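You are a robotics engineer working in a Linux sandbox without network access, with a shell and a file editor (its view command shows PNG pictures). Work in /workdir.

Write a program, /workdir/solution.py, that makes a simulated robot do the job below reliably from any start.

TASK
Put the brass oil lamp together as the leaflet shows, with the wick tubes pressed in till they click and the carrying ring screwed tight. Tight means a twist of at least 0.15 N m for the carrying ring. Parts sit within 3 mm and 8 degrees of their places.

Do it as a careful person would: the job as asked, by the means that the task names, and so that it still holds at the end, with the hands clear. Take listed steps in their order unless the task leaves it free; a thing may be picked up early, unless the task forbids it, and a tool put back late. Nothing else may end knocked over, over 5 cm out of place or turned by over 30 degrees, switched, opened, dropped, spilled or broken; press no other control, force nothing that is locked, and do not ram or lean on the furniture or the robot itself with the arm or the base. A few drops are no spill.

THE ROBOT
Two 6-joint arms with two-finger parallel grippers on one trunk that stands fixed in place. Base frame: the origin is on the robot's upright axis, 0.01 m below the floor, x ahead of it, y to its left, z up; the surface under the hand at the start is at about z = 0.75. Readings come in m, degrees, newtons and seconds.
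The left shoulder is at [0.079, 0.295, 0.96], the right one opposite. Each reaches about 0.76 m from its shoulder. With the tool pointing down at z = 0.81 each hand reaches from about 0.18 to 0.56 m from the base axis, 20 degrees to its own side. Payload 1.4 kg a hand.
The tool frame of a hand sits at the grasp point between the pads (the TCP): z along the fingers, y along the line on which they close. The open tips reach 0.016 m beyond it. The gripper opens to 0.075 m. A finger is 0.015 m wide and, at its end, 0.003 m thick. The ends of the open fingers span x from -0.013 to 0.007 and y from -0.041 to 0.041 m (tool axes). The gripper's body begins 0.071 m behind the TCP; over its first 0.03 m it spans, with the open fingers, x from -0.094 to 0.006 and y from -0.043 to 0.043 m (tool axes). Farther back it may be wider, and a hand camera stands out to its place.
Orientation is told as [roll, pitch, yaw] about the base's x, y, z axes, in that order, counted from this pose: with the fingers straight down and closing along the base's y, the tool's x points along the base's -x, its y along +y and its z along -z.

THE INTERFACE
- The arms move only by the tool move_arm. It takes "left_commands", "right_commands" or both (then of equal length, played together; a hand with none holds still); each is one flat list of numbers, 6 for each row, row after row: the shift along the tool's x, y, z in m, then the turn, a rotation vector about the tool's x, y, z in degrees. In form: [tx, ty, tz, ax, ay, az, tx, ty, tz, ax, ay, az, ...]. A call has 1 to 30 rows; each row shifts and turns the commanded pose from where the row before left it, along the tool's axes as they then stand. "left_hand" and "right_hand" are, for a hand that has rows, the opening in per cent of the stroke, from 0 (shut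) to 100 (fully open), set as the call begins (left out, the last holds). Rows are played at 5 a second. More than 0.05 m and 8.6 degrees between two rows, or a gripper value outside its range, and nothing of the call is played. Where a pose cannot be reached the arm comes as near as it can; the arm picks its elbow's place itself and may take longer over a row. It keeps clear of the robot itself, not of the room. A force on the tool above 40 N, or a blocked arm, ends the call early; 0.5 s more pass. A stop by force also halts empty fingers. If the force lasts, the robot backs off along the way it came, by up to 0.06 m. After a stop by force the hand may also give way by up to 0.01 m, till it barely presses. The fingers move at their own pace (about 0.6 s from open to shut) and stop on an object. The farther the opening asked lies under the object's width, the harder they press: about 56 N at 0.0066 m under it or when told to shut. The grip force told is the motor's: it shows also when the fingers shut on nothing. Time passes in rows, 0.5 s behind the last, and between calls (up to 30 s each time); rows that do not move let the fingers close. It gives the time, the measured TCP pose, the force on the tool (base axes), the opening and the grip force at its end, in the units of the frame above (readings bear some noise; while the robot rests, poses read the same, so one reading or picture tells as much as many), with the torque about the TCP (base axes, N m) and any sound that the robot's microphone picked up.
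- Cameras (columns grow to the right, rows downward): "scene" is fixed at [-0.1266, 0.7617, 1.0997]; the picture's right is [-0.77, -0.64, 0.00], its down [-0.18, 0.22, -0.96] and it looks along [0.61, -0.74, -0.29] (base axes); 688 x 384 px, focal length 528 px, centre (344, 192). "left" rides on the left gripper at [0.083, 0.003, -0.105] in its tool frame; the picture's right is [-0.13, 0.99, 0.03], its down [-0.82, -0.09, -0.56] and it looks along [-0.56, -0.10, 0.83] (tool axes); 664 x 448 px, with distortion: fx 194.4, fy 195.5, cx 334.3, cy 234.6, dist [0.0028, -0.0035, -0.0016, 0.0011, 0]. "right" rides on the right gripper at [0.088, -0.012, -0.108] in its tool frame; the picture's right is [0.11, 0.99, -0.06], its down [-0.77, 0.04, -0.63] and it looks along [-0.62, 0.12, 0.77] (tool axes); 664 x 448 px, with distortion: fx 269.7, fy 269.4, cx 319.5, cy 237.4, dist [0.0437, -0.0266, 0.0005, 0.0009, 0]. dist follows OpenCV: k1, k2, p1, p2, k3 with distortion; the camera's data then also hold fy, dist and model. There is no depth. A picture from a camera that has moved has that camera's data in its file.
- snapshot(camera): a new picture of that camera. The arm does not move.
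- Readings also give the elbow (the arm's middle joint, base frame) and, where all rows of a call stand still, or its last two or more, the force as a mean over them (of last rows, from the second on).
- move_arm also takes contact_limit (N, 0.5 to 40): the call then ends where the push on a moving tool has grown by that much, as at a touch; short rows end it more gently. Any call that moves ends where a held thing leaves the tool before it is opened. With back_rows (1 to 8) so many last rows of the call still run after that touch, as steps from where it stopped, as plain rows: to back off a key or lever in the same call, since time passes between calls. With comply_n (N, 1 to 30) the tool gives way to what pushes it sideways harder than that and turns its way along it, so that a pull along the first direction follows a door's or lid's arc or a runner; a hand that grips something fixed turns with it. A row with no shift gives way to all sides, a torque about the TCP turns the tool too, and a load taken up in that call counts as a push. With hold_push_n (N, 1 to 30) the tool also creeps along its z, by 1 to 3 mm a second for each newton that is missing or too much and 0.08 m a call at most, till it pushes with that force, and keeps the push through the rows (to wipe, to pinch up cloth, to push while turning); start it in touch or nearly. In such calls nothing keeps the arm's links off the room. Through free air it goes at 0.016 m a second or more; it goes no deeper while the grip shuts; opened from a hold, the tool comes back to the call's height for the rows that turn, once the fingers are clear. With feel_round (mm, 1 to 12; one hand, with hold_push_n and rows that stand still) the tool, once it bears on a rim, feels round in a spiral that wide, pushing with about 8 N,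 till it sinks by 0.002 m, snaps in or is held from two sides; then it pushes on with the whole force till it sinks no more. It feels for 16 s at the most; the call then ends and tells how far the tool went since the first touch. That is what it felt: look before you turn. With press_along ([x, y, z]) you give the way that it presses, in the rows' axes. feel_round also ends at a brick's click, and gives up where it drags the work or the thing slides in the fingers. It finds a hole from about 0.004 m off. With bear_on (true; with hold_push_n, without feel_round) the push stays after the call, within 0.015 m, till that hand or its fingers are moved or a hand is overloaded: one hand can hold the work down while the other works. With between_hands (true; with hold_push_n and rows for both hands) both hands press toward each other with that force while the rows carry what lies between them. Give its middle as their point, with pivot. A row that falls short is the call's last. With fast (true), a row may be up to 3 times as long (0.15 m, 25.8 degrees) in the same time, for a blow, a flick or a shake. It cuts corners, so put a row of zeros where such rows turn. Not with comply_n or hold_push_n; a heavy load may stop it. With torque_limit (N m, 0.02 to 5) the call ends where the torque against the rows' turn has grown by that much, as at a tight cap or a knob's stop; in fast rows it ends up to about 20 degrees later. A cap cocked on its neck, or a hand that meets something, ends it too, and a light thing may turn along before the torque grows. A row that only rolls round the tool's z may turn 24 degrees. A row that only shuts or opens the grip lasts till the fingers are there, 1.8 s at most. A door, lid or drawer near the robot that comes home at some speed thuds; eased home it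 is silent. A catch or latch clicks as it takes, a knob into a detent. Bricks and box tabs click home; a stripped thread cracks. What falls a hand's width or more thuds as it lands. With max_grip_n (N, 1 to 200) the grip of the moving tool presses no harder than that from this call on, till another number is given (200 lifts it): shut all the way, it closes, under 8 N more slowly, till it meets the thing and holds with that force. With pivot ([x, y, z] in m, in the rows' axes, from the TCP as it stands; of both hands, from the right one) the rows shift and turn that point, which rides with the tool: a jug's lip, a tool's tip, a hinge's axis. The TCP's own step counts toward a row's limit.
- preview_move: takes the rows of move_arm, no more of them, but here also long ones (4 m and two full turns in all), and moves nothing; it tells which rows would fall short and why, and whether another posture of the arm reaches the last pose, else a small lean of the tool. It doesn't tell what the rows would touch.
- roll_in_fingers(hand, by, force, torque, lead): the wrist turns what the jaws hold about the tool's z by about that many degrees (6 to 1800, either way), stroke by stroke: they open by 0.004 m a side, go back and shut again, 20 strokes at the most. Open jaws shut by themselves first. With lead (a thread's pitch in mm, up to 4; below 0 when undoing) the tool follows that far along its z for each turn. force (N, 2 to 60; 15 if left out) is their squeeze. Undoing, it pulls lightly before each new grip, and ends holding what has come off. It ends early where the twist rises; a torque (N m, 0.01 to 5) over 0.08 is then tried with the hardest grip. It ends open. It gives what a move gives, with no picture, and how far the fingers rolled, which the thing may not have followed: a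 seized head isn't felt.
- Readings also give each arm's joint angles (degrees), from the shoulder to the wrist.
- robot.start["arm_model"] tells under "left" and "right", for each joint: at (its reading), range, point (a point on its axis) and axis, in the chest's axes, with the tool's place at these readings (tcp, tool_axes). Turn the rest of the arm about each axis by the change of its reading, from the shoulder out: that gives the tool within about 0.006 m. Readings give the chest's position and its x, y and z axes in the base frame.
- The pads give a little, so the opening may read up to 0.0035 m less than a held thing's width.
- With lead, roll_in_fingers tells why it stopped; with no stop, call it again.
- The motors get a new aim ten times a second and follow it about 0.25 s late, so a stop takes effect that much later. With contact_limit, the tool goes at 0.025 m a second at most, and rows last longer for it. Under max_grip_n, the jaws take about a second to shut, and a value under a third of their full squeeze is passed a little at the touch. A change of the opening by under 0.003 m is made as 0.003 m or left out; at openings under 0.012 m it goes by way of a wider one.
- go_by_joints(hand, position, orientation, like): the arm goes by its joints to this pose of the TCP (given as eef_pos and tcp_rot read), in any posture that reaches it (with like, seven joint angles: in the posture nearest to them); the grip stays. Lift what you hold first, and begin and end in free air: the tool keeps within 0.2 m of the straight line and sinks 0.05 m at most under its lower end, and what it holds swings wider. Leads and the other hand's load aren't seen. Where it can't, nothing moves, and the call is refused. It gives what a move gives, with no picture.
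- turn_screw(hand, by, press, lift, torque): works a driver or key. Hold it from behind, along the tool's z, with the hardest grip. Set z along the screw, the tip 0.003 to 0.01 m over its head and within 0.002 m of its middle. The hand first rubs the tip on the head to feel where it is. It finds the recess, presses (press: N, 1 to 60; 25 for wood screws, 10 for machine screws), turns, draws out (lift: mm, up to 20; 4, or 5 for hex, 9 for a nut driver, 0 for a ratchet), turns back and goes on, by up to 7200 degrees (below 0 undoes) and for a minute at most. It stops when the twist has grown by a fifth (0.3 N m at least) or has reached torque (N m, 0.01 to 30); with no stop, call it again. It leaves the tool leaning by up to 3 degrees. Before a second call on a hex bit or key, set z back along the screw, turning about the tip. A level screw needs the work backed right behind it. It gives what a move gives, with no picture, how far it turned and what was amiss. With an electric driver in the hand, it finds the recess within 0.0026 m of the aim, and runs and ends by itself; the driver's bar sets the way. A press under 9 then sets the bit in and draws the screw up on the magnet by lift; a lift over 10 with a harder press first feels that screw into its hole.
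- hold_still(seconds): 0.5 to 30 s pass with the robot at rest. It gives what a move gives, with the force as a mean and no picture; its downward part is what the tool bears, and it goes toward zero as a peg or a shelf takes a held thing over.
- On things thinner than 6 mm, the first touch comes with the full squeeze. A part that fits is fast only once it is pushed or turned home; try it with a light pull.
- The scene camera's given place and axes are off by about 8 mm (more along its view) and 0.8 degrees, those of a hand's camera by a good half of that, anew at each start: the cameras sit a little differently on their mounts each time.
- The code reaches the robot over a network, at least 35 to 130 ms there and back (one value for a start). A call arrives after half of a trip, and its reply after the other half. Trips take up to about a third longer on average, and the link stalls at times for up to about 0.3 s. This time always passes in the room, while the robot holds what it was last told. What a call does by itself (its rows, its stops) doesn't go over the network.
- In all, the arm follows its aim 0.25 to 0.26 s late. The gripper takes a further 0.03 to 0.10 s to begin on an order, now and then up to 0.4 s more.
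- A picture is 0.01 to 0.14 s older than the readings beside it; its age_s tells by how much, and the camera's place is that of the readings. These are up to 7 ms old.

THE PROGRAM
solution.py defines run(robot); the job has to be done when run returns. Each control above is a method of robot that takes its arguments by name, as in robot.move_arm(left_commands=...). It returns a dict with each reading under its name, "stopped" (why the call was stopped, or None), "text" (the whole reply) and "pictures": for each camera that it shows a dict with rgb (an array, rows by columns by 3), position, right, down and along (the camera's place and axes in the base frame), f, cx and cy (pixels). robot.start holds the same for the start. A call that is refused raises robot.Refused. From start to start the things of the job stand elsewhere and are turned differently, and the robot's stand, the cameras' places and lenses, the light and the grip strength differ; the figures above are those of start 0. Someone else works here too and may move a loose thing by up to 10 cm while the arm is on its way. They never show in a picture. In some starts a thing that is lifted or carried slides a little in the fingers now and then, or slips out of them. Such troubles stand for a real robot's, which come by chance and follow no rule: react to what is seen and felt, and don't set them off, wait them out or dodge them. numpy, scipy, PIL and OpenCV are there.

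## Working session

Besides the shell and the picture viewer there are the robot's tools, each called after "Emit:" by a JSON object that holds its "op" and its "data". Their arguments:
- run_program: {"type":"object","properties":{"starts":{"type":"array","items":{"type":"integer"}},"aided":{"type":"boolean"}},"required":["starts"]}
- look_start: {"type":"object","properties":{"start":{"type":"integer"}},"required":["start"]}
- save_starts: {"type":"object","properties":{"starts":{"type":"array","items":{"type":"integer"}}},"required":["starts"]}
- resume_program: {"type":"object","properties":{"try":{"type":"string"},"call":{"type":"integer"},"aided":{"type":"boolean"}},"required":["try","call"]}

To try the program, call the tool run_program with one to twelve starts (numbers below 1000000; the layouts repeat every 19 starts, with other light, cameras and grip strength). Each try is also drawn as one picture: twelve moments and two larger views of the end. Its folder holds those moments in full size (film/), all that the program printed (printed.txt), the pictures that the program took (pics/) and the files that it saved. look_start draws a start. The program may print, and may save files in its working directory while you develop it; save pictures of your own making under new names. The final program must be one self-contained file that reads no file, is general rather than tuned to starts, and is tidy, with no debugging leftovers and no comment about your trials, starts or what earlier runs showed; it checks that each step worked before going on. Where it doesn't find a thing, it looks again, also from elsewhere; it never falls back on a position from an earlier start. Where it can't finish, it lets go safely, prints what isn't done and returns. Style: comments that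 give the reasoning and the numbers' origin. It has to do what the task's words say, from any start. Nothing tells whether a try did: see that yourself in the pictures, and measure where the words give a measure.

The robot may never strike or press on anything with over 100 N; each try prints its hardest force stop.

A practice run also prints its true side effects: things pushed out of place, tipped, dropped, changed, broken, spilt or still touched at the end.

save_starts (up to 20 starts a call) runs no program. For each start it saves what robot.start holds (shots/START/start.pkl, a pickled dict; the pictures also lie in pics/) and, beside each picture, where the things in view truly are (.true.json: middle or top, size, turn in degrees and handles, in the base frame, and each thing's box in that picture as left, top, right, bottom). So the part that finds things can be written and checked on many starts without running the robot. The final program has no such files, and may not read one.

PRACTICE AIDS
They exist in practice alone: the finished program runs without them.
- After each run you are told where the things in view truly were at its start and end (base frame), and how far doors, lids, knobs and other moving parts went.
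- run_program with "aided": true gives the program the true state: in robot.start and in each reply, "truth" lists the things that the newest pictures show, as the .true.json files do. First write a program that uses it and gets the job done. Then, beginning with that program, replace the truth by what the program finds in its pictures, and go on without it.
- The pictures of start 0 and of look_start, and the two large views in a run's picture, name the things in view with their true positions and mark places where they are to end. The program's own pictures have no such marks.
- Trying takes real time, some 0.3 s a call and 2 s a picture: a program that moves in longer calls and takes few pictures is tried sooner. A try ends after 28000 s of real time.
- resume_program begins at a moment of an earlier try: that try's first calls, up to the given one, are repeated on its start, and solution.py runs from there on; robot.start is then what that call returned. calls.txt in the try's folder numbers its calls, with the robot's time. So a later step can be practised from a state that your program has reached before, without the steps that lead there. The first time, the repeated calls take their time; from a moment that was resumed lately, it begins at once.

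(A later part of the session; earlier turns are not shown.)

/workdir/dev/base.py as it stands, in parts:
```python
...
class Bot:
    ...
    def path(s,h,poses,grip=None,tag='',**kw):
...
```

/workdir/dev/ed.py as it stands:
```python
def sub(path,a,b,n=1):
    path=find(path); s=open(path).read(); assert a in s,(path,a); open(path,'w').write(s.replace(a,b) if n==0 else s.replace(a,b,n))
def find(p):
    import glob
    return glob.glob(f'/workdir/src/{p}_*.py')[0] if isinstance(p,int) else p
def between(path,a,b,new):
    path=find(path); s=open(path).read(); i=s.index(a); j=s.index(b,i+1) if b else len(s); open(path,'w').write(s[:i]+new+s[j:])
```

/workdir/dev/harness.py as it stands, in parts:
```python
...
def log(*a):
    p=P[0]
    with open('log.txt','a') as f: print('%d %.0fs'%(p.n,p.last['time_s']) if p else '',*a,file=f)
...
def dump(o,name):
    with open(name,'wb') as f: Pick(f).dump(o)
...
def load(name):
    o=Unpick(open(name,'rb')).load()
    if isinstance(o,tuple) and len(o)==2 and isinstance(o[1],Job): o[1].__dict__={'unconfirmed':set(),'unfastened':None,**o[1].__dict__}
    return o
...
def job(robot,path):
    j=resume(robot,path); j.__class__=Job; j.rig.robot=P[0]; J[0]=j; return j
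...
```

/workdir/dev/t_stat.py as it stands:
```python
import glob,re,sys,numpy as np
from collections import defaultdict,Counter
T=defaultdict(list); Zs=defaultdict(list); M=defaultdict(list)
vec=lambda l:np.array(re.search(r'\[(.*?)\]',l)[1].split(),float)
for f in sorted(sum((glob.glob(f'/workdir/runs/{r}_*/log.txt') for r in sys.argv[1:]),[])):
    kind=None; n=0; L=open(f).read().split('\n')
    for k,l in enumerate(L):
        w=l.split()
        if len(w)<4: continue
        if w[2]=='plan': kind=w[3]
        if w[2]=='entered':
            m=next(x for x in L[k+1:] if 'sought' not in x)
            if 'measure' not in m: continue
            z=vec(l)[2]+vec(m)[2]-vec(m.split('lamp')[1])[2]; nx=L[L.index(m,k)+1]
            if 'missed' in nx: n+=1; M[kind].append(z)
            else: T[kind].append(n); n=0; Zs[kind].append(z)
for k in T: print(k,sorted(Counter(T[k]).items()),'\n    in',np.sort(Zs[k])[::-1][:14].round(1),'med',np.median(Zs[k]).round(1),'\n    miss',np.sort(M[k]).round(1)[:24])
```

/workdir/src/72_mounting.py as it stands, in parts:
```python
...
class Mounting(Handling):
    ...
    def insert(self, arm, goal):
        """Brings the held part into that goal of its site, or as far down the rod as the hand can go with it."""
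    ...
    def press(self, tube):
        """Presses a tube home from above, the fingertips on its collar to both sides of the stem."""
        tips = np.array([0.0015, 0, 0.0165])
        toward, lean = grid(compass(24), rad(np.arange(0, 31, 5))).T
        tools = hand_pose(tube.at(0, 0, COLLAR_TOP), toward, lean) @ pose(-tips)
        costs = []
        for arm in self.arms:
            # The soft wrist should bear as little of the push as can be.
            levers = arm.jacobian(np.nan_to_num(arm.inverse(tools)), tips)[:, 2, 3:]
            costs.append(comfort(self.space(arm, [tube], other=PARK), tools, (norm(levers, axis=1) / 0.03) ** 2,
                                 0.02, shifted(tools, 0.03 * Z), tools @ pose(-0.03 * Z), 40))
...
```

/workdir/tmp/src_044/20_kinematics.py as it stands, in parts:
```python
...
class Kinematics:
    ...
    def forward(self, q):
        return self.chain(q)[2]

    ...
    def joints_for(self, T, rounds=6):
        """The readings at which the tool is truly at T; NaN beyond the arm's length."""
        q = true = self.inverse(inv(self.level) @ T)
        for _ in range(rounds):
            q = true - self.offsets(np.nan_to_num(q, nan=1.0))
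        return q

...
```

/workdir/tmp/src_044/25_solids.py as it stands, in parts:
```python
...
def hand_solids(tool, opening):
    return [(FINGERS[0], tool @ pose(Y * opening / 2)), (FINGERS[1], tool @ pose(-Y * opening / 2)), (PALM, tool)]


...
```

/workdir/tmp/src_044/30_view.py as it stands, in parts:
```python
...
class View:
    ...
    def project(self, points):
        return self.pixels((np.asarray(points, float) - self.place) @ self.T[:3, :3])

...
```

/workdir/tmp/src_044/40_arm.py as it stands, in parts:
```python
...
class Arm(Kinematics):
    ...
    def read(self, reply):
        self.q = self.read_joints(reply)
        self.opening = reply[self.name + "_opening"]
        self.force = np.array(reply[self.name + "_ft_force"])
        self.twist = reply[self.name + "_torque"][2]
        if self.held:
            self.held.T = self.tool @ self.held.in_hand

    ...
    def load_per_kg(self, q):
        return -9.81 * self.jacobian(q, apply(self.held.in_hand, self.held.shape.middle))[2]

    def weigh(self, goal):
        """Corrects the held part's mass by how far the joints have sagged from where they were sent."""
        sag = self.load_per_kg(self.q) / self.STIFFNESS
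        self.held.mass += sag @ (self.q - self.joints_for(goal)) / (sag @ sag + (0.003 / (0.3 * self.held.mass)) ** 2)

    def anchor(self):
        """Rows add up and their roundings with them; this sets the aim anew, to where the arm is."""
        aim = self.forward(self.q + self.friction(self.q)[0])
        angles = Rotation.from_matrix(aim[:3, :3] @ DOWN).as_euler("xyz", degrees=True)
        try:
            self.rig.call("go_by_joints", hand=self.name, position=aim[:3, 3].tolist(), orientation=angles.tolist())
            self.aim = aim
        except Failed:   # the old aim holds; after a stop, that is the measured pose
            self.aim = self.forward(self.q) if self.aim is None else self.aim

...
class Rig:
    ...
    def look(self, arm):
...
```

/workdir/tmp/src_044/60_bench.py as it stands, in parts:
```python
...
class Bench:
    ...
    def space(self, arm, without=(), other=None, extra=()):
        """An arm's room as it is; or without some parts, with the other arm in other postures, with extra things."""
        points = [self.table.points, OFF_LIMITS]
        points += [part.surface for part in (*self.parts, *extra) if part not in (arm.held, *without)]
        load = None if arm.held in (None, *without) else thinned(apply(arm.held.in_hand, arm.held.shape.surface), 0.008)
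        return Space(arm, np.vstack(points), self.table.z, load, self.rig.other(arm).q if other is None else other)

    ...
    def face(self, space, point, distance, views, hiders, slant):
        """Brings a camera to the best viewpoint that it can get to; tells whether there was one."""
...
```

```bash
cd /workdir; grep "plan ring\|found\|closed\|SETBACK\|RETRY" runs/045_start60/log.txt | cut -c1-150; echo; grep -n -B24 -A3 -m1 "SETBACK the tube does not click" runs/044_start64/log.txt | cut -c1-150;  awk '/SETBACK the tube does not click/{c++} c>=1 && /press|pushed|bearing|snap|arrived|seated tube/{print; n++} n>36{exit}' runs/044_start64/log.txt | cut -c1-130
```

```text
1032 1686s found ring [ 0.399 -0.386  0.79 ] 0.67 z 20.3
1050 1716s plan ring [ 0.399 -0.386  0.79 ] 0 ('right', 0.08, (0, 0, 35), 20, array([ 0.382, -0.063,  0.932]), 0)
1060 1729s   closed 0.0055 [  0.1  -0.8   2.4   8.7 -10.9   1.2]

243-678 1182s   closed 0.015 [ -1.   -0.9   0.3  -5.  -11.9   0.1]
244-681 1189s mass 0.03026129722518232
245-686 1194s measure [-0.   0.4  0.5  0.6  8.1 -0.7] lamp [ 0.4 -1.2  0.8  9.4] [0.65 0.43] [0.71 0.62]
246-689 1198s measure [ 0.  -0.1  0.1 -0.2 -1.3 -0.3] lamp [-0.7  0.1 -0.1  6.6] [0.66 0.24] [0.64 0.67]
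247-694 1204s trimmed [ -0.1  -0.1   2.5  -6.9  13.8 -22.4]
248-695 1206s entered [  0.5  -0.6  -0.7  -7.5  14.4 -22.2] [-1.2  2.3  2. ]
249-697 1206s measure [ -0.6  -0.7   0.2  -3.5 -17.5  -1.3] lamp [ 0.5  1.3 -0.2 16.2] [0.58 0.15] [0.62 0.68]
250-697 1206s missed [ -1.6  -2.4  -0.3 -10.7  -3.2 -39.8] [-1.2  2.3  2. ]
251-700 1208s measure [-0.6  0.2 -0.9  8.3  8.3 -0.3] lamp [-0.2 -0.6  0.4 -1.3] [0.61 0.2 ] [0.65 0.67]
252-701 1210s trimmed [-0.4 -0.9  3.9 -3.6 12.8 -8.8]
253-702 1212s entered [-0.5  0.4 -3.7  8.  18.7 -6.6] [-0.7  0.3  0.9]
254-704 1212s measure [ 0.2 -0.5  0.6  1.7  2.7 -0.5] lamp [-0.4  0.2 -0.4 -0.9] [0.61 0.17] [0.63 0.68]
255-705 1214s entered [ 0.1  0.4 -8.4 17.1 27.3 -6. ] [-0.9  1.9  1.2]
256-707 1214s measure [-0.2 -0.1  0.7  4.1  3.8 -0.3] lamp [-0.2  0.2 -0.  -6.8] [0.6  0.14] [0.63 0.69]
257-708 1217s lowered 0.0 [  0.   -1.8   3.6 -13.6  -0.3  -5. ] [ 2.3 -3.2 -0.3] 0.015
258-712 1219s    seated tube 0.38 0.82 [ 0.4 -0.7  1.3  0.1]
259-712 1219s press right 0.0026429551639625217 10.0 [ 24.  20.  97.  49.  89. -10.]
260-717 1234s   arrived [-0.1 -0.9  1.3] [ -4.7  -1.5 -24.1]
261-720 1238s   opening 0.008
262-721 1240s   bearing [-1.2 -2.   0.5 -1.6  1.1 -4.5] [ 0.3 -0.4  3. ]
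263-722 1244s   pushed 14 [-1.6 -3.  -0.  -0.9  3.1 -6.1] [1.  1.3 3.9] 0.008
264-723 1248s   pushed 22 [-2.  -2.8 -0.2 -0.6  2.9 -6.7] [0.1 0.5 3.6] 0.008
265-724 1251s   pushed 30 [-1.7 -3.8 -0.3 -0.2  1.8 -8. ] [0.3 0.4 3.2] 0.008
266-725 1255s   pushed 38 [-1.4 -4.1 -0.1 -0.3  2.2 -8.7] [1.2 0.  2. ] 0.008
267:725 1255s SETBACK the tube does not click 
268-725 1255s checkpoint setback3 rss 457 119 cpu 163 09:02
269-741 1279s    yaw font 0.0 79.9
270-741 1279s    seated tube 0.44 0.65 [-0.2  0.3  1.1  0.1]
741 1279s    seated tube 0.44 0.65 [-0.2  0.3  1.1  0.1]
741 1279s press right 0.0027454717274616723 10.0 [ 24.  21.  96.  50.  89. -10.]
745 1287s   arrived [-0.1  0.7  0.8] [ -7.2   1.7 -24.6]
748 1291s   bearing [-2.  -0.8 -0.7 -5.   4.9  1.6] [-1.4  0.   1.9]
749 1295s   pushed 14 [-3.  -0.9 -0.4 -8.9  4.6  3.4] [0.  0.3 3.7] 0.0088
750 1299s   pushed 22 [-3.  -1.  -0.4 -7.2  4.2  3. ] [0.1 0.2 4. ] 0.0088
751 1303s   pushed 30 [-3.2 -1.4 -0.4 -6.6  2.8  1.8] [0.3 1.7 3.1] 0.0088
752 1307s   pushed 38 [-3.6 -0.4 -0.3 -6.6  2.4  4.1] [0.  0.6 3.7] 0.0088
768 1330s    seated tube 0.44 0.66 [-0.   0.2  1.1  0.3]
768 1330s press right 0.0027276784553602828 10.0 [ 24.  21.  96.  50.  89. -10.]
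773 1340s   arrived [-0.9 -0.2  0.7] [ -5.    1.4 -23.8]
776 1344s   bearing [-2.8 -1.5 -1.  -9.6  3.6 -2.8] [1.2 0.5 3.5]
777 1348s   pushed 14 [ -3.6  -1.6  -0.6 -13.8   3.8  -1.1] [-0.5 -0.7  3.4] 0.008
778 1352s   pushed 22 [ -4.   -1.6  -0.5 -13.6   3.7  -0.9] [-0.4  0.6  3.6] 0.008
779 1355s   pushed 30 [ -4.6  -1.   -0.4 -13.2   2.9   1.8] [ 0.6 -0.1  3. ] 0.008
780 1359s   pushed 38 [ -4.3  -2.2  -0.6 -12.1   1.1  -1.7] [-0.3  0.2  3.2] 0.008
796 1383s    seated tube 0.44 0.65 [-0.2  0.4  1.1  0.3]
796 1383s press right 0.0027572880514125475 10.0 [ 24.  21.  96.  50.  89. -10.]
801 1392s   arrived [0.5 0.1 0.7] [ -4.7   1.7 -24.2]
804 1396s   bearing [ 0.2 -0.4  2.6 -4.5 -6.   2.5] [-1.1  0.5  4.2]
805 1400s   pushed 14 [-1.1 -0.8 -0.  -8.9  1.1  3.2] [ 0.4 -0.3  2.7] 0.0073
806 1404s     move_arm {'heard': 'snap'}
806 1404s   pushed 22 [-1.2 -0.5 -1.  -8.   1.9  2.4] [ 1.2 -0.5  3. ] 0.0073
824 1434s   arrived [-0.6 -0.   0.3] [  0.3   1.5 -40.8]
844 1468s   arrived [0.8 0.4 1. ] [ -1.    0.8 -40.2]
867 1498s    seated tube 0.45 0.78 [ 0.7 -0.3  1.3  0.1]
867 1498s press right 0.002720005659000233 10.0 [38. 20. 97. 49. 92.  3.]
873 1513s   arrived [-0.8 -1.  -0.7] [ -4.   -1.6 -24.7]
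877 1518s   bearing [-0.5 -1.6  2.   4.1  4.1 -4.2] [0.7 1.9 6.9]
878 1522s     move_arm {'heard': 'snap'}
878 1522s   pushed 14 [-1.5 -2.5 -0.4  0.6  9.  -6.2] [-0.6  0.   0.6] 0.0073
895 1567s   arrived [ 0.5 -0.3  1.2] [  1.   -2.2 -39.7]
936 1631s   arrived [-1.  -0.4  0. ] [ -0.6  -1.4 -41.2]
973 1694s   arrived [ 0.6 -1.1  0.7] [ -0.5   1.4 -39.4]
1013 1752s   arrived [-0.2 -0.6  0.5] [  0.7  -1.  -39.9]
1072 1849s   arrived [-0.3  0.   0.9] [  0.3   1.4 -40. ]
1113 1909s   arrived [1.  0.2 1. ] [  2.1   1.2 -38.9]
```

```bash
cd /workdir; grep -c "SETBACK the tube does not click" runs/03[789]_*/log.txt runs/04[14]_*/log.txt | grep -v ":0"; cat > dev/t_press.py <<'E'
import glob,re,sys,numpy as np
vec=lambda l:np.array(re.search(r'\[(.*?)\]',l)[1].split(),float)
R=[]
for f in sorted(sum((glob.glob(f'/workdir/runs/{r}_*/log.txt') for r in sys.argv[1:]),[])):
    L=open(f).read().split('\n')
    for k,l in enumerate(L):
        if '  bearing' in l:
            op=float(L[k-1].split()[-1]); arr=vec(L[k-2]) if 'arrived' in L[k-2] else np.zeros(3); b=vec(l); F=None; snap=False
            for x in L[k+1:k+8]:
                if 'snap' in x: snap=True
                elif 'pushed' in x: F=int(x.split()[3]); last=vec(x)
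                else: break
            R.append((op,F or 0,snap,*arr,*b[:3],*last[:3],f.split('/')[3]))
for op in sorted(set(r[0] for r in R)):
    S=[r for r in R if r[0]==op]
    print(op,len(S),'fail',sum(not r[2] for r in S),'F',np.bincount([(r[1]-14)//8 for r in S if r[2]],minlength=4),'bear z',np.round(np.percentile([r[8] for r in S],[0,50,100]),1),'arr z',np.round(np.median([r[5] for r in S]),1))
E
python dev/t_press.py 038 039 041 044; cat > solution.py <<'E'
import sys; sys.path.insert(0,'/workdir/dev')
from rect import *
@guarded
def run(robot):
    j=job(robot,'044_start64/ck_setback4.pkl')
    t=j.unfastened; L,R=j.arms
    views=[j.look(R)]
    hiders=hand_solids(R.tool,R.opening)+[(CAMERA,R.tool)]
    for k in range(3):
        if j.face(j.space(L),t.at(0,0,17),.17,views,hiders,(70,100)): views.append(j.look(L))
    dump((views,j.parts,t),'pressviews')
E
```

```text
runs/037_start5/log.txt:1
runs/039_start11/log.txt:2
runs/039_start15/log.txt:1
runs/039_start7/log.txt:1
runs/041_start38/log.txt:7
runs/041_start46/log.txt:1
runs/044_start64/log.txt:3
0.0067 1 fail 1 F [0 0 0 0] bear z [3.4 3.4 3.4] arr z 0.4Traceback (most recent call last):
  File "/workdir/dev/t_press.py", line 16, in <module>
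    print(op,len(S),'fail',sum(not r[2] for r in S),'F',np.bincount([(r[1]-14)//8 for r in S if r[2]],minlength=4),'bear z',np.round(np.percentile([r[8] for r in S],[0,50,100]),1),'arr z',np.round(np.median([r[5] for r in S]),1))
                                                        ~~~~~~~~~~~^^^^^^^^^^^^^^^^^^^^^^^^^^^^^^^^^^^^^^^^^^^^^^^
ValueError: 'list' argument must have no negative elements
```

Emit:
{"op": "resume_program", "data": {"try": "044_start64", "call": 779}}

```text
start 64: the program ran to its end; ended at 1371 s after 10 calls; force stops 0; side effects: lamp wick4 is still touched; picture: runs/046_start64/film.png
truly, at the start (base frame, m): lamp foot middle [0.467, -0.085, 0.834], turned -116.0 degrees; brass baluster middle [0.3, -0.153, 0.755], turned 73.0 degrees; drip dish middle [0.628, 0.118, 0.742], turned -68.0 degrees; ribbed ball middle [0.422, 0.028, 0.743], turned -1.0 degrees; four-spout oil font middle [0.468, -0.262, 0.751], turned -109.0 degrees; font lid middle [0.362, -0.102, 0.743], turned 72.0 degrees; snuffer cap middle [0.52, 0.243, 0.746], turned 114.0 degrees; snuffer cap middle [0.321, 0.18, 0.746], turned -29.0 degrees; snuffer cap middle [0.368, 0.216, 0.746], turned 13.0 degrees; snuffer cap middle [0.289, -0.012, 0.746], turned 24.0 degrees; shade arm middle [0.451, -0.492, 0.753], turned -19.0 degrees; brass shield middle [0.336, -0.388, 0.775], turned -109.0 degrees; brass shield middle [0.393, -0.402, 0.775], turned -8.0 degrees; wick tube middle [0.572, 0.276, 0.741], turned 13.0 degrees; wick tube middle [0.332, 0.104, 0.741], turned 100.0 degrees; wick tube middle [0.369, 0.276, 0.741], turned 113.0 degrees
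truly, at the end (base frame, m): lamp foot middle [0.411, -0.1, 0.834], turned -115.0 degrees; brass baluster middle [0.411, -0.1, 0.782], turned 111.0 degrees; drip dish middle [0.411, -0.1, 0.814], turned -116.0 degrees; ribbed ball middle [0.412, -0.1, 0.835], turned -32.0 degrees; four-spout oil font middle [0.411, -0.1, 0.864], turned -55.0 degrees; font lid middle [0.33, 0.023, 0.743], turned -70.0 degrees; snuffer cap middle [0.52, 0.243, 0.746], turned 114.0 degrees; snuffer cap middle [0.321, 0.18, 0.746], turned -29.0 degrees; snuffer cap middle [0.368, 0.216, 0.746], turned 13.0 degrees; snuffer cap middle [0.289, -0.012, 0.746], turned 24.0 degrees; shade arm middle [0.451, -0.492, 0.753], turned -19.0 degrees; brass shield middle [0.336, -0.388, 0.775], turned -109.0 degrees; brass shield middle [0.393, -0.402, 0.775], turned -8.0 degrees; wick tube middle [0.422, -0.041, 0.885], turned 135.0 degrees; wick tube middle [0.47, -0.112, 0.884], turned 109.0 degrees; wick tube middle [0.4, -0.16, 0.883], turned 31.0 degrees
```

```bash
cd /workdir; sed -i 's/(r\[1\]-14)\/\/8/max(0,(r[1]-14)\/\/8)/' dev/t_press.py; python dev/t_press.py 038 039 041 044; ls runs/046_start64; grep -n "^def " dev/rect.py; cd dev; python - <<'E'
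from rect import *
f=glob.glob('/workdir/runs/046_start64/*pressviews*')[0]
d=load(f); 
views,parts,t=d if len(d)==3 else d[1]
ims=[]
for v in views:
    c=v.project(t.at(0,0,17)); h=int(.03*v.focal[0]/norm(v.place-t.middle))
    x,y=np.int32(c); im=v.rgb[max(0,y-h):y+h,max(0,x-h):x+h]
    ims.append(cv2.resize(cv2.convertScaleAbs(im,alpha=1.6),(380,380),interpolation=cv2.INTER_CUBIC))
cv2.imwrite('/workdir/tmp/a.png',np.hstack(ims)[...,::-1])
E
```

```text
0.0067 1 fail 1 F [0 0 0 0] bear z [3.4 3.4 3.4] arr z 0.4
0.0069 7 fail 1 F [5 0 1 0] bear z [0.2 2.2 4.3] arr z 0.6
0.007 22 fail 0 F [18  4  0  0] bear z [-0.6  2.   3.9] arr z 0.6
0.0071 6 fail 0 F [5 1 0 0] bear z [0.2 1.  2.8] arr z 0.4
0.0072 16 fail 0 F [14  1  0  1] bear z [-0.2  1.4  3.7] arr z 0.2
0.0073 16 fail 0 F [11  4  1  0] bear z [0.3 2.  3.1] arr z 0.2
0.0074 3 fail 0 F [2 1 0 0] bear z [-0.2  1.8  2.1] arr z -0.4
0.0075 13 fail 0 F [10  3  0  0] bear z [-0.5  0.9  2.1] arr z 0.6
0.0076 6 fail 0 F [3 2 1 0] bear z [0.6 1.  1.5] arr z 0.1
0.0077 2 fail 0 F [2 0 0 0] bear z [1.  1.2 1.4] arr z -0.2
0.0078 7 fail 0 F [4 1 2 0] bear z [-0.4  0.6  1.9] arr z 0.2
0.0079 5 fail 0 F [3 1 1 0] bear z [-0.1  0.6  0.9] arr z 0.1
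0.008 10 fail 4 F [4 0 2 0] bear z [-1.   0.6  3.9] arr z 0.8
0.0081 4 fail 0 F [2 1 0 1] bear z [0.2 1.  2.1] arr z 0.8
0.0082 1 fail 0 F [0 1 0 0] bear z [0.6 0.6 0.6] arr z 1.1
0.0083 2 fail 0 F [1 1 0 0] bear z [1.3 1.7 2.1] arr z 0.9
0.0084 4 fail 2 F [0 1 1 0] bear z [-0.7  0.4  1.3] arr z 0.2
0.0085 3 fail 2 F [1 0 0 0] bear z [0.9 3.4 3.7] arr z 0.1
0.0086 2 fail 0 F [1 0 1 0] bear z [1.  1.6 2.1] arr z 0.8
0.0087 1 fail 0 F [1 0 0 0] bear z [-0.4 -0.4 -0.4] arr z 0.5
0.0088 3 fail 0 F [2 0 1 0] bear z [-0.5  0.3  0.5] arr z -0.2
0.0089 1 fail 0 F [1 0 0 0] bear z [1.1 1.1 1.1] arr z 0.8
0.009 4 fail 2 F [1 1 0 0] bear z [-0.3  2.   4. ] arr z 0.4
0.0092 1 fail 0 F [0 1 0 0] bear z [0.9 0.9 0.9] arr z -0.1
0.0093 1 fail 0 F [1 0 0 0] bear z [1.2 1.2 1.2] arr z -0.7
0.0152 1 fail 1 F [0 0 0 0] bear z [-1.4 -1.4 -1.4] arr z -1.3
0.0155 2 fail 2 F [0 0 0 0] bear z [-0.5 -0.3 -0.1] arr z -1.2
calls.txt
film
film.png
pics
pressviews
printed.txt
replies.pkl
solution.py
2:def rect(v,O,U,W,ur,wr,res=0.2,step=10,gamma=1.,lines=True,polys=()):
19:def side(v,p,ur,wr,res,**k):
21:def overlay(v,things,size=470,pad=1.25,gamma=.7,centre=None,half=None):
31:def draw(v,things,k=1.4,mask=False):
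36:def show(views,things,size=300,**k):
40:def crop(v,p,half,size,mask=False):
```

View /workdir/tmp/a.png

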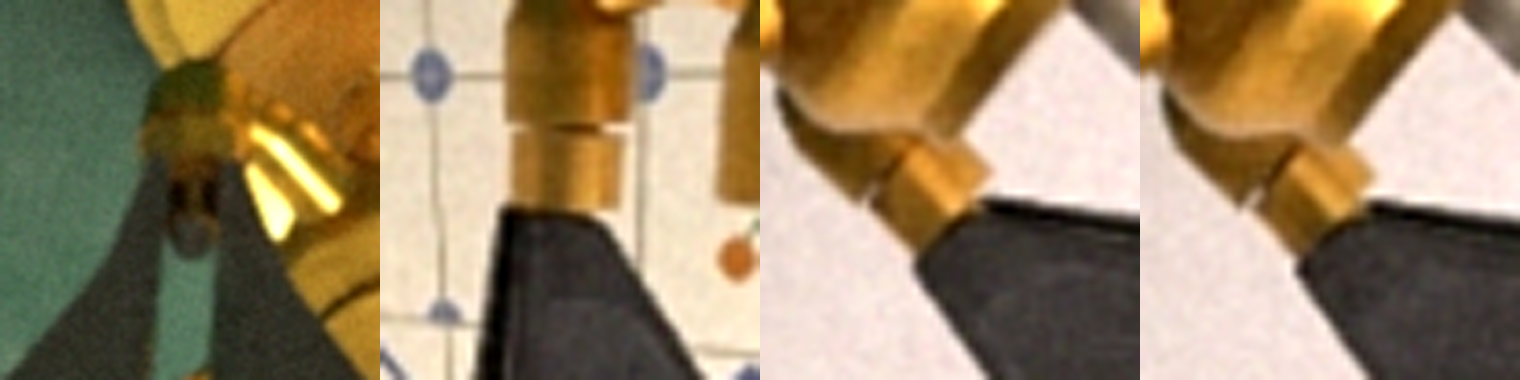

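```bash
cd /workdir/dev; cat > t_press.py <<'E'
from rect import *
import re
vec=lambda l:np.array(re.search(r'\[(.*?)\]',l)[1].split(),float)
j=load('/workdir/runs/044_start64/ck_stock.pkl')[1]
R=[]
for f in sorted(sum((glob.glob(f'/workdir/runs/{r}_*/log.txt') for r in sys.argv[1:]),[])):
    if '041_start38' in f: continue
    L=open(f).read().split('\n')
    for k,l in enumerate(L):
        if 's press ' in l: arm=j.arms['right' in l]; T=arm.forward(rad(vec(l))); lean=float(l.split()[5])
        if '  bearing' in l:
            op=float(L[k-1].split()[-1]); b=vec(l); F=None; snap=False
            for x in L[k+1:k+8]:
                if 'snap' in x: snap=True
                elif 'pushed' in x:
                    if F is None: first=vec(x)
                    F=int(x.split()[3])
                else: break
            if F: R.append((op*1e3,F if snap else 46,lean,*(b[:3]@T[:3,:3]),*(first[:3]@T[:3,:3])))
R=np.array(R); print(len(R),np.unique(R[:,2],return_counts=True))
for F in (14,22,30,38,46):
    S=R[R[:,1]==F]; print(F,len(S),'op',S[:,0].mean().round(1),'bear x,|y|',S[:,3].mean().round(1),S[:,3].std().round(1),np.abs(S[:,4]).mean().round(1),'first x,|y|',S[:,6].mean().round(1),np.abs(S[:,7]).mean().round(1))
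for a,b in ((-9,0),(0,1),(1,2),(2,3),(3,9)):
    S=R[(R[:,6]>=a)&(R[:,6]<b)]; print('x',a,b,len(S),S[:,1].mean().round(1),(S[:,1]==46).sum())
for a,b in ((0,1),(1,2),(2,3),(3,9)):
    S=R[(abs(R[:,7])>=a)&(abs(R[:,7])<b)]; print('y',a,b,len(S),S[:,1].mean().round(1),(S[:,1]==46).sum())
E
python t_press.py 038 039 041 044
```

```text
134 (array([10.]), array([134]))
14 43 op 7.4 bear x,|y| 0.0 0.8 0.9 first x,|y| 0.8 1.0
22 18 op 7.6 bear x,|y| 0.1 1.2 0.6 first x,|y| 1.2 0.6
30 8 op 8.0 bear x,|y| 1.5 0.7 0.9 first x,|y| 2.1 0.8
38 2 op 7.6 bear x,|y| 1.3 0.8 0.9 first x,|y| 2.2 1.0
46 8 op 10.9 bear x,|y| 1.5 1.1 1.0 first x,|y| 3.1 1.1
x -9 0 25 15.7 0
x 0 1 45 17.3 0
x 1 2 39 21.0 1
x 2 3 18 25.4 3
x 3 9 7 39.7 4
y 0 1 79 20.4 3
y 1 2 53 20.5 5
y 2 3 2 16.0 0
y 3 9 0 nan 0/workdir/dev/t_press.py:26: RuntimeWarning: Mean of empty slice.
  S=R[(abs(R[:,7])>=a)&(abs(R[:,7])<b)]; print('y',a,b,len(S),S[:,1].mean().round(1),(S[:,1]==46).sum())
numpy/_core/_methods.py:144: RuntimeWarning: invalid value encountered in scalar divide
  ret = ret.dtype.type(ret / rcount)
```

```bash
cd /workdir/dev; PYTHONPATH=. python - <<'E'
from ed import *
sub(72,'''tips = np.array([0.0015, 0, 0.0165])''','''tips = np.array([0.0038, 0, 0.0165])   # where leaning tips bear; a push off the middle wedges the tube''')
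E
cd ..; python dev/t_stat.py 044 | grep -v "^    "; grep -B42 -m1 "RETRY the lid does not go in" runs/044_start66/log.txt | cut -c1-150 | grep -v "^[0-9]* [0-9]*s entered"; ls runs/044_start66/show_*lid*
```

```text
baluster [(0, 11), (1, 2)] 
 -14.8] med -8.0 
dish [(0, 8), (1, 3), (6, 1)] 
ball [(0, 9), (1, 3), (4, 1)] 
 -12.2] med -7.0 
font [(0, 10), (1, 1)] 
tube [(0, 42), (1, 5), (2, 1), (3, 1), (9, 1)] 
 -0.2 -0.1  0.1  0.2  0.6]
cap [(0, 37), (1, 3)] 
lid [(0, 8), (1, 2), (3, 2)] 
arm [(0, 8), (1, 1)] 
ring [(0, 3), (1, 1), (2, 1)] 
shield [(0, 7), (1, 1), (7, 1)] 
851 1358s   closed 0.0154 [  1.7   1.9   3.7 -12.6 -15.   -8. ]
854 1364s mass 0.2260939652621874
859 1370s measure [ 2.2  2.   0.2 -7.  11.   0.3] lamp [-0.3 -0.5 -0.2 -0.6] [0.58 0.48] [0.69 0.6 ]
862 1374s measure [ 0.   0.4  0.2 -1.  -3.7  0.6] lamp [ 0.3  0.4  0.2 -0.2] [0.62 0.5 ] [0.73 0.62]
868 1381s trimmed [ 1.7  1.1  3.1  5.1 -2.7  0.9]
871 1383s measure [-0.4  0.1  0.5  3.4 -0.2  1. ] lamp [ 0.2 -0.2 -0.  -0.1] [0.57 0.54] [0.72 0.66]
871 1383s missed [ 1.9  2.6 -1.   5.5  3.4  3. ] [-1.9 -1.8  0.6]
874 1385s measure [-0.2  0.2 -0.4 -7.2  3.1  1.4] lamp [-0.1  0.1  0.2 -0.8] [0.65 0.49] [0.75 0.62]
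880 1392s trimmed [ 0.6  0.4  4.  -7.   5.6  1.2]
883 1394s measure [ 0.  -0.2  0.4  0.2 -1.5 -0.4] lamp [-0.2  0.  -0.3 -0.5] [0.55 0.52] [0.69 0.67]
886 1396s measure [ 0.  -0.1  0.3 -6.9  0.6  0.8] lamp [ 0.1  0.1 -0.1  0.2] [0.55 0.53] [0.68 0.65]
886 1396s missed [  0.6   0.5  -2.6 -23.9  24.    3.2] [-6.3 -3.7  2.4]
889 1398s measure [ 0.3  0.1 -0.6  3.7 -1.9 -0.3] lamp [-0.2  0.1  0.2 -0.4] [0.62 0.51] [0.75 0.63]
895 1406s trimmed [  3.4   1.5   6.6   5.4 -23.   -6.3]
898 1407s measure [ 0.5 -0.5 -0.1 11.3 -3.7 -1.8] lamp [-0.3  0.  -0.1 -0.3] [0.61 0.49] [0.73 0.65]
898 1407s missed [  4.5   1.   -0.9   7.7 -13.1  -8.2] [-1.6 -0.4 -1.3]
901 1409s measure [ -0.3  -0.1  -0.1 -10.7   8.3   0.1] lamp [ 0.4 -0.1  0.1 -0.5] [0.63 0.48] [0.75 0.62]
907 1417s trimmed [3.5 2.9 6.3 5.3 0.2 1.6]
910 1419s measure [-0.1  0.   0.4  0.6 -3.1  0. ] lamp [ 0.1 -0.1 -0.2 -0.4] [0.55 0.51] [0.69 0.65]
910 1419s missed [ 3.6  3.9 -1.  -1.4 12.1  3.3] [-2.8 -1.6 -0.3]
913 1420s measure [-0.3  0.5 -0.3 -1.2  2.4 -0.3] lamp [ 0.1 -0.3  0.2 -1. ] [0.58 0.5 ] [0.72 0.61]
919 1428s trimmed [ 0.   1.1  4.6  2.2 -0.6 -0.7]
922 1430s measure [ 0.  -0.3  0.1 -9.9  3.6 -1.3] lamp [-0.4  0.6 -0.1 -0.3] [0.56 0.55] [0.7  0.65]
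925 1432s measure [-0.2 -0.2  0.3 -3.4  0.6 -0.2] lamp [ 0.3 -0.2 -0.1  0. ] [0.53 0.57] [0.69 0.66]
925 1432s missed [  0.4   0.8  -2.6 -17.6  18.9  -2.2] [-3.2 -3.4  4.2]
928 1434s measure [ 0.3  0.1 -0.3 -3.9  2.7 -1.1] lamp [-0.3  0.1  0.2 -0.5] [0.6  0.49] [0.75 0.62]
934 1441s trimmed [  4.1   1.8   5.6  -7.9 -18.   -8.3]
937 1443s measure [ 0.5 -1.  -0.   6.1 -2.2 -5.7] lamp [-0.4  0.7 -0.1 -0.7] [0.54 0.48] [0.67 0.65]
937 1443s missed [  5.7   0.6  -1.1  -9.1  -8.4 -13.3] [-2.2 -1.6 -0.3]
940 1445s measure [ 0.2 -0.4 -0.3 -5.5  3.7 -2.3] lamp [ 0.2 -0.2  0.2  0.2] [0.61 0.47] [0.73 0.6 ]
946 1452s trimmed [ 0.6  1.9  4.5  1.9  0.1 -0.4]
949 1454s measure [ 0.2 -0.1  0.4  7.2 -3.3 -0.7] lamp [ 0.2 -0.2 -0.2  0.3] [0.58 0.51] [0.72 0.65]
949 1454s missed [ 1.1  2.3 -1.   2.4  8.3 -0.9] [-2.4 -2.2 -0.6]
949 1454s RETRY the lid does not go in
runs/044_start66/show_0841_lid.png
runs/044_start66/show_0844_lid.png
runs/044_start66/show_0859_lid.png
runs/044_start66/show_0862_lid.png
runs/044_start66/show_0871_lid.png
runs/044_start66/show_0874_lid.png
runs/044_start66/show_0883_lid.png
runs/044_start66/show_0886_lid.png
runs/044_start66/show_0889_lid.png
runs/044_start66/show_0898_lid.png
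runs/044_start66/show_0901_lid.png
runs/044_start66/show_0910_lid.png
runs/044_start66/show_0913_lid.png
runs/044_start66/show_0922_lid.png
runs/044_start66/show_0925_lid.png
runs/044_start66/show_0928_lid.png
runs/044_start66/show_0937_lid.png
runs/044_start66/show_0940_lid.png
runs/044_start66/show_0949_lid.png
runs/044_start66/show_0976_lid.png
runs/044_start66/show_0979_lid.png
runs/044_start66/show_0984_lid.png
```

```bash
cd /workdir; grep -B7 -m1 "^854 1364s mass" runs/044_start66/log.txt | cut -c1-170; python - <<'E'
import glob,re,collections,numpy as np
D=collections.defaultdict(list)
M={"baluster": .23, "dish": .22, "ball": .09, "font": .36, "lid": .09, "tube": .025, "cap": .018,"arm": .12, "shield": .05, "ring": .06}
for f in sorted(sum((glob.glob('/workdir/runs/%s_*/log.txt'%r) for r in ('038','039','041','044')),[])):
    sc=.97; cur=None
    for l in open(f):
        w=l.split()
        if len(w)<4: continue
        if w[2]=='foot': sc=float(w[-1])
        if w[2]=='plan': kind=w[3]
        if w[2]=='mass': cur=[float(w[3])/M[kind]/sc**3,0]; D[kind].append(cur)
        if w[2]=='missed' and cur: cur[1]+=1
for k,v in D.items():
    v=np.array(v); o=np.argsort(v[:,0]); print(k,len(v),np.percentile(v[:,0],[0,10,25,50,75,90,100]).round(2),'misses by quartile',[int(v[i,1].sum()) for i in np.array_split(o,4)], 'many:',v[v[:,1]>=3].round(2).tolist())
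E
```

```text
835 1330s    seated cap 0.42 0.57 [-0.2 -0.1  0.1  0. ]
835 1330s    seated cap 0.33 0.71 [ 0.7 -0.   0.7 -0. ]
841 1344s refit lid [ 0.9  0.5 -0.4] [0.59 0.58]
841 1344s plan lid [ 0.701 -0.188  0.759] 0 ('right', 0.75, (0, 0, 17), 40, array([ 0.38 , -0.058,  0.893]), 0)
844 1350s refit lid [-0.   0.  -0.3] [0.56 0.57 0.53]
849 1356s   arrived [-0.4  0.5  1.1] [  3.1  -2.4 -38.9]
851 1358s   closed 0.0154 [  1.7   1.9   3.7 -12.6 -15.   -8. ]
854 1364s mass 0.2260939652621874
baluster 37 [0.71 0.79 0.86 0.96 1.02 3.89 5.29] misses by quartile [3, 0, 2, 2] many: []
dish 35 [0.77 0.87 0.91 1.1  1.19 3.93 5.98] misses by quartile [4, 8, 5, 7] many: [[3.8, 5.0], [1.02, 6.0]]
ball 34 [0.09 0.7  0.83 1.   1.16 3.54 6.34] misses by quartile [2, 1, 6, 0] many: [[1.06, 4.0]]
font 33 [0.87 0.91 0.97 1.03 1.11 3.54 4.96] misses by quartile [4, 1, 0, 2] many: []
tube 159 [0.16 0.73 0.88 1.01 1.22 1.81 6.58] misses by quartile [63, 31, 24, 39] many: [[2.69, 3.0], [6.58, 3.0], [1.23, 7.0], [1.32, 7.0], [1.65, 7.0], [1.62, 7.0], [0.45, 7.0], [0.43, 7.0], [0.57, 5.0], [0.6, 7.0], [0.18, 3.0], [1.08, 7.0], [0.78, 7.0], [0.82, 7.0], [0.98, 6.0], [0.88, 3.0], [1.15, 3.0], [0.83, 4.0], [0.99, 5.0], [0.76, 7.0], [1.11, 3.0], [0.93, 7.0], [0.64, 3.0]]
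cap 120 [0.55 0.87 0.97 1.02 1.08 3.73 6.59] misses by quartile [3, 1, 2, 0] many: []
lid 32 [0.73 1.05 1.21 1.35 1.79 4.8  6.83] misses by quartile [1, 1, 6, 11] many: [[1.66, 4.0], [2.93, 7.0]]
arm 38 [0.61 0.69 0.78 0.94 1.12 2.35 5.25] misses by quartile [15, 8, 2, 8] many: [[0.91, 7.0], [0.75, 4.0], [1.77, 7.0], [0.61, 7.0]]
ring 24 [0.93 0.94 1.   1.03 1.15 4.26 5.95] misses by quartile [3, 0, 3, 0] many: []
shield 50 [0.63 0.89 0.96 1.05 1.19 4.18 6.57] misses by quartile [12, 7, 13, 13] many: [[6.32, 5.0], [1.19, 5.0], [1.25, 3.0], [1.04, 3.0], [0.94, 7.0], [0.97, 3.0], [1.08, 7.0]]
```

```bash
cd /workdir/dev; PYTHONPATH=. python - <<'E'
from ed import *
between(40,'''        sag = self.load_per_kg(self.q) / self.STIFFNESS''','''    def anchor(self)''','''        sag, usual = self.load_per_kg(self.q) / self.STIFFNESS, MASS[self.held.kind] * self.held.scale ** 3
        change = sag @ (self.q - self.joints_for(goal)) / (sag @ sag + (0.003 / (0.3 * usual)) ** 2)
        self.held.mass = np.clip(self.held.mass + change, 0.7 * usual, 1.3 * usual)

''')
sub(27,'"lid": .09','"lid": .1')
E
cd ..; grep -B44 -m1 "RETRY the tube does not go in" runs/044_start59/log.txt | cut -c1-150 | grep -v "^[0-9]* [0-9]*s entered" | head -24; ls runs/044_start59/show_*tube* | tr '\n' ' ' | sed 's/runs.044_start59.show_//g'
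```

```text
543 892s plan tube [0.477 0.159 0.739] 90 ('left', 2.63, (0, 0, 15.5), 78, array([ 0.415, -0.287,  0.86 ]), 0)
543 892s plan tube [0.594 0.214 0.738] 90 ('left', 3.03, (0, 0, 15.5), 80, array([ 0.415, -0.287,  0.86 ]), 0)
551 910s refit tube [ 0.3 -0.2  0.1] [0.54 0.44]
551 910s plan tube [0.478 0.158 0.739] 90 ('left', 2.62, (0, 0, 15.5), 78, array([ 0.415, -0.287,  0.86 ]), 0)
554 916s refit tube [-0.1 -0.1 -0.1] [0.5  0.45 0.49]
558 922s   arrived [-0.3 -0.1  0.4] [  1.8  -2.1 -40.3]
560 924s   closed 0.0148 [ 0.  -0.3  0.4  5.8  1.6 -6.2]
563 933s mass 0.019719477445821018
569 938s measure [ 0.1  1.3  1.2  7.8 -1.6 -1.2] lamp [-0.7 -1.6  1.1 16.5] [0.66 0.28] [0.7  0.54]
572 941s measure [-0.4 -0.1 -0.4  8.3  2.7 -0.5] lamp [-1.7  1.  -0.8 32.5] [0.63 0.29] [0.73 0.57]
578 949s trimmed [  0.1   0.    3.8  -1.7   2.7 -49.5]
581 951s measure [-0.3 -0.1  0.2  3.9  0.1 -0.6] lamp [ 0.8  0.3 -0.6 -3.6] [0.68 0.24] [0.73 0.59]
581 951s missed [ -1.2   0.2  -1.4   9.9   8.2 -46.6] [0.4 2.6 2.1]
584 953s measure [-0.1  0.1 -0.6 -0.9 -1.4 -0.5] lamp [-0.7 -0.5  1.1 -0.9] [0.67 0.3 ] [0.73 0.6 ]
589 959s trimmed [  0.3  -0.4   2.2 -11.7   3.2 -24.2]
592 961s measure [-0.2 -0.1 -0.   7.4  2.6 -0.7] lamp [ 1.4  1.9 -1.4  6.4] [0.62 0.26] [0.72 0.58]
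592 961s missed [ -2.5  -2.1   0.2  -0.3   8.7 -32.4] [-0.6  0.5  2.6]
595 963s measure [-1.  -0.5 -0.4  0.  -2.1  0.7] lamp [-0.1 -0.4  1.2 -2.9] [0.65 0.25] [0.7  0.56]
601 971s trimmed [  0.4  -0.7   3.  -23.8 -16.   -4.4]
604 973s measure [ 0.3  0.2  0.6 -5.8  3.6  0.1] lamp [ -0.9  -1.2  -0.7 -11.4] [0.64 0.27] [0.68 0.58]
604 973s missed [  1.5   0.9  -0.4 -25.4  -7.5   6.4] [-1.1  0.7  1.7]
607 975s measure [ 0.1  0.2 -0.9  1.3  1.5 -0.2] lamp [-0.1  0.1  0.6  2.9] [0.65 0.27] [0.7  0.59]
610 979s trimmed [  0.9   0.4   2.1  -6.5  -2.  -13.9]
613 981s measure [ 0.1 -0.1  0.5  4.1  1.8 -0.2] lamp [ 1.4  1.3 -1.1  3.5] [0.57 0.23] [0.67 0.58]
0495_tube.png 0498_tube.png 0510_tube.png 0513_tube.png 0521_tube.png 0524_tube.png 0551_tube.png 0554_tube.png 0569_tube.png 0572_tube.png 0581_tube.png 0584_tube.png 0592_tube.png 0595_tube.png 0604_tube.png 0607_tube.png 0613_tube.png 0616_tube.png 0625_tube.png 0628_tube.png 0634_tube.png 0637_tube.png 0645_tube.png 0672_tube.png 0675_tube.png 0684_tube.png 0687_tube.png 0696_tube.png 0699_tube.png 0706_tube.png 0709_tube.png 0738_tube.png 0741_tube.png 0754_tube.png 0757_tube.png 0762_tube.png 0789_tube.png 0792_tube.png 0812_tube.png 0817_tube.png 0838_tube.png 0841_tube.png 0847_tube.png 
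```

```bash
cd /workdir; python - <<'E'
import cv2,numpy as np
ims=[cv2.imread(f'runs/044_start59/show_{n:04d}_tube.png') for n in (572,581,592,604)]
cv2.imwrite('tmp/a.png',np.vstack([np.hstack(ims[:2]),np.hstack(ims[2:])]))
E
grep -B5 -A3 "no free way\|no way to get hold" runs/044_start58/log.txt runs/044_start66/log.txt -h | cut -c1-170
```

```text
182 357s refit tube [-0.1 -0.1  0. ] [0.48 0.42 0.42]
185 362s   arrived [-0.2  1.2  0.6] [  0.7   2.8 -40.7]
187 364s   closed 0.0322 [ 0.   1.6  0.7 -5.6  6.6 -7.1]
199 389s refit foot [-0.7  0.   0.4] [0.87 0.53]
199 389s plan foot [0.4   0.022 0.842] 0 ('left', 0.26, (0, 0, 105), 64, array([ 0.34, -0.15,  0.74]), 0)
199 389s SETBACK no free way for the left arm 
199 389s checkpoint setback1 rss 472 129 cpu 85 08:54
201 421s spot [ 0.34   -0.15    0.7404] 40.61794955923345 [0.53, 0.318]
207 444s refit foot [ 0.5 -0.4  0.3] [0.55 0.97]
--
1060 1627s refit arm [ 0.1 -0.3  0.9] [0.4  0.52]
1060 1627s plan arm [ 0.502 -0.319  0.759] 81 None
1060 1627s plan arm [ 0.502 -0.319  0.759] 81 None
1060 1627s plan arm [ 0.502 -0.319  0.759] 81 None
1060 1627s nudge 4.6530616374776566 [-0.5693  0.8221  0.    ] 0.0
1065 1651s SETBACK there is no way to get hold of the arm 
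1065 1651s checkpoint setback2 rss 457 125 cpu 193 09:13
1079 1675s    yaw font 0.0 82.1
1079 1675s    seated cap 0.53 0.64 [-0.4 -0.1 -0.1 -0. ]
```

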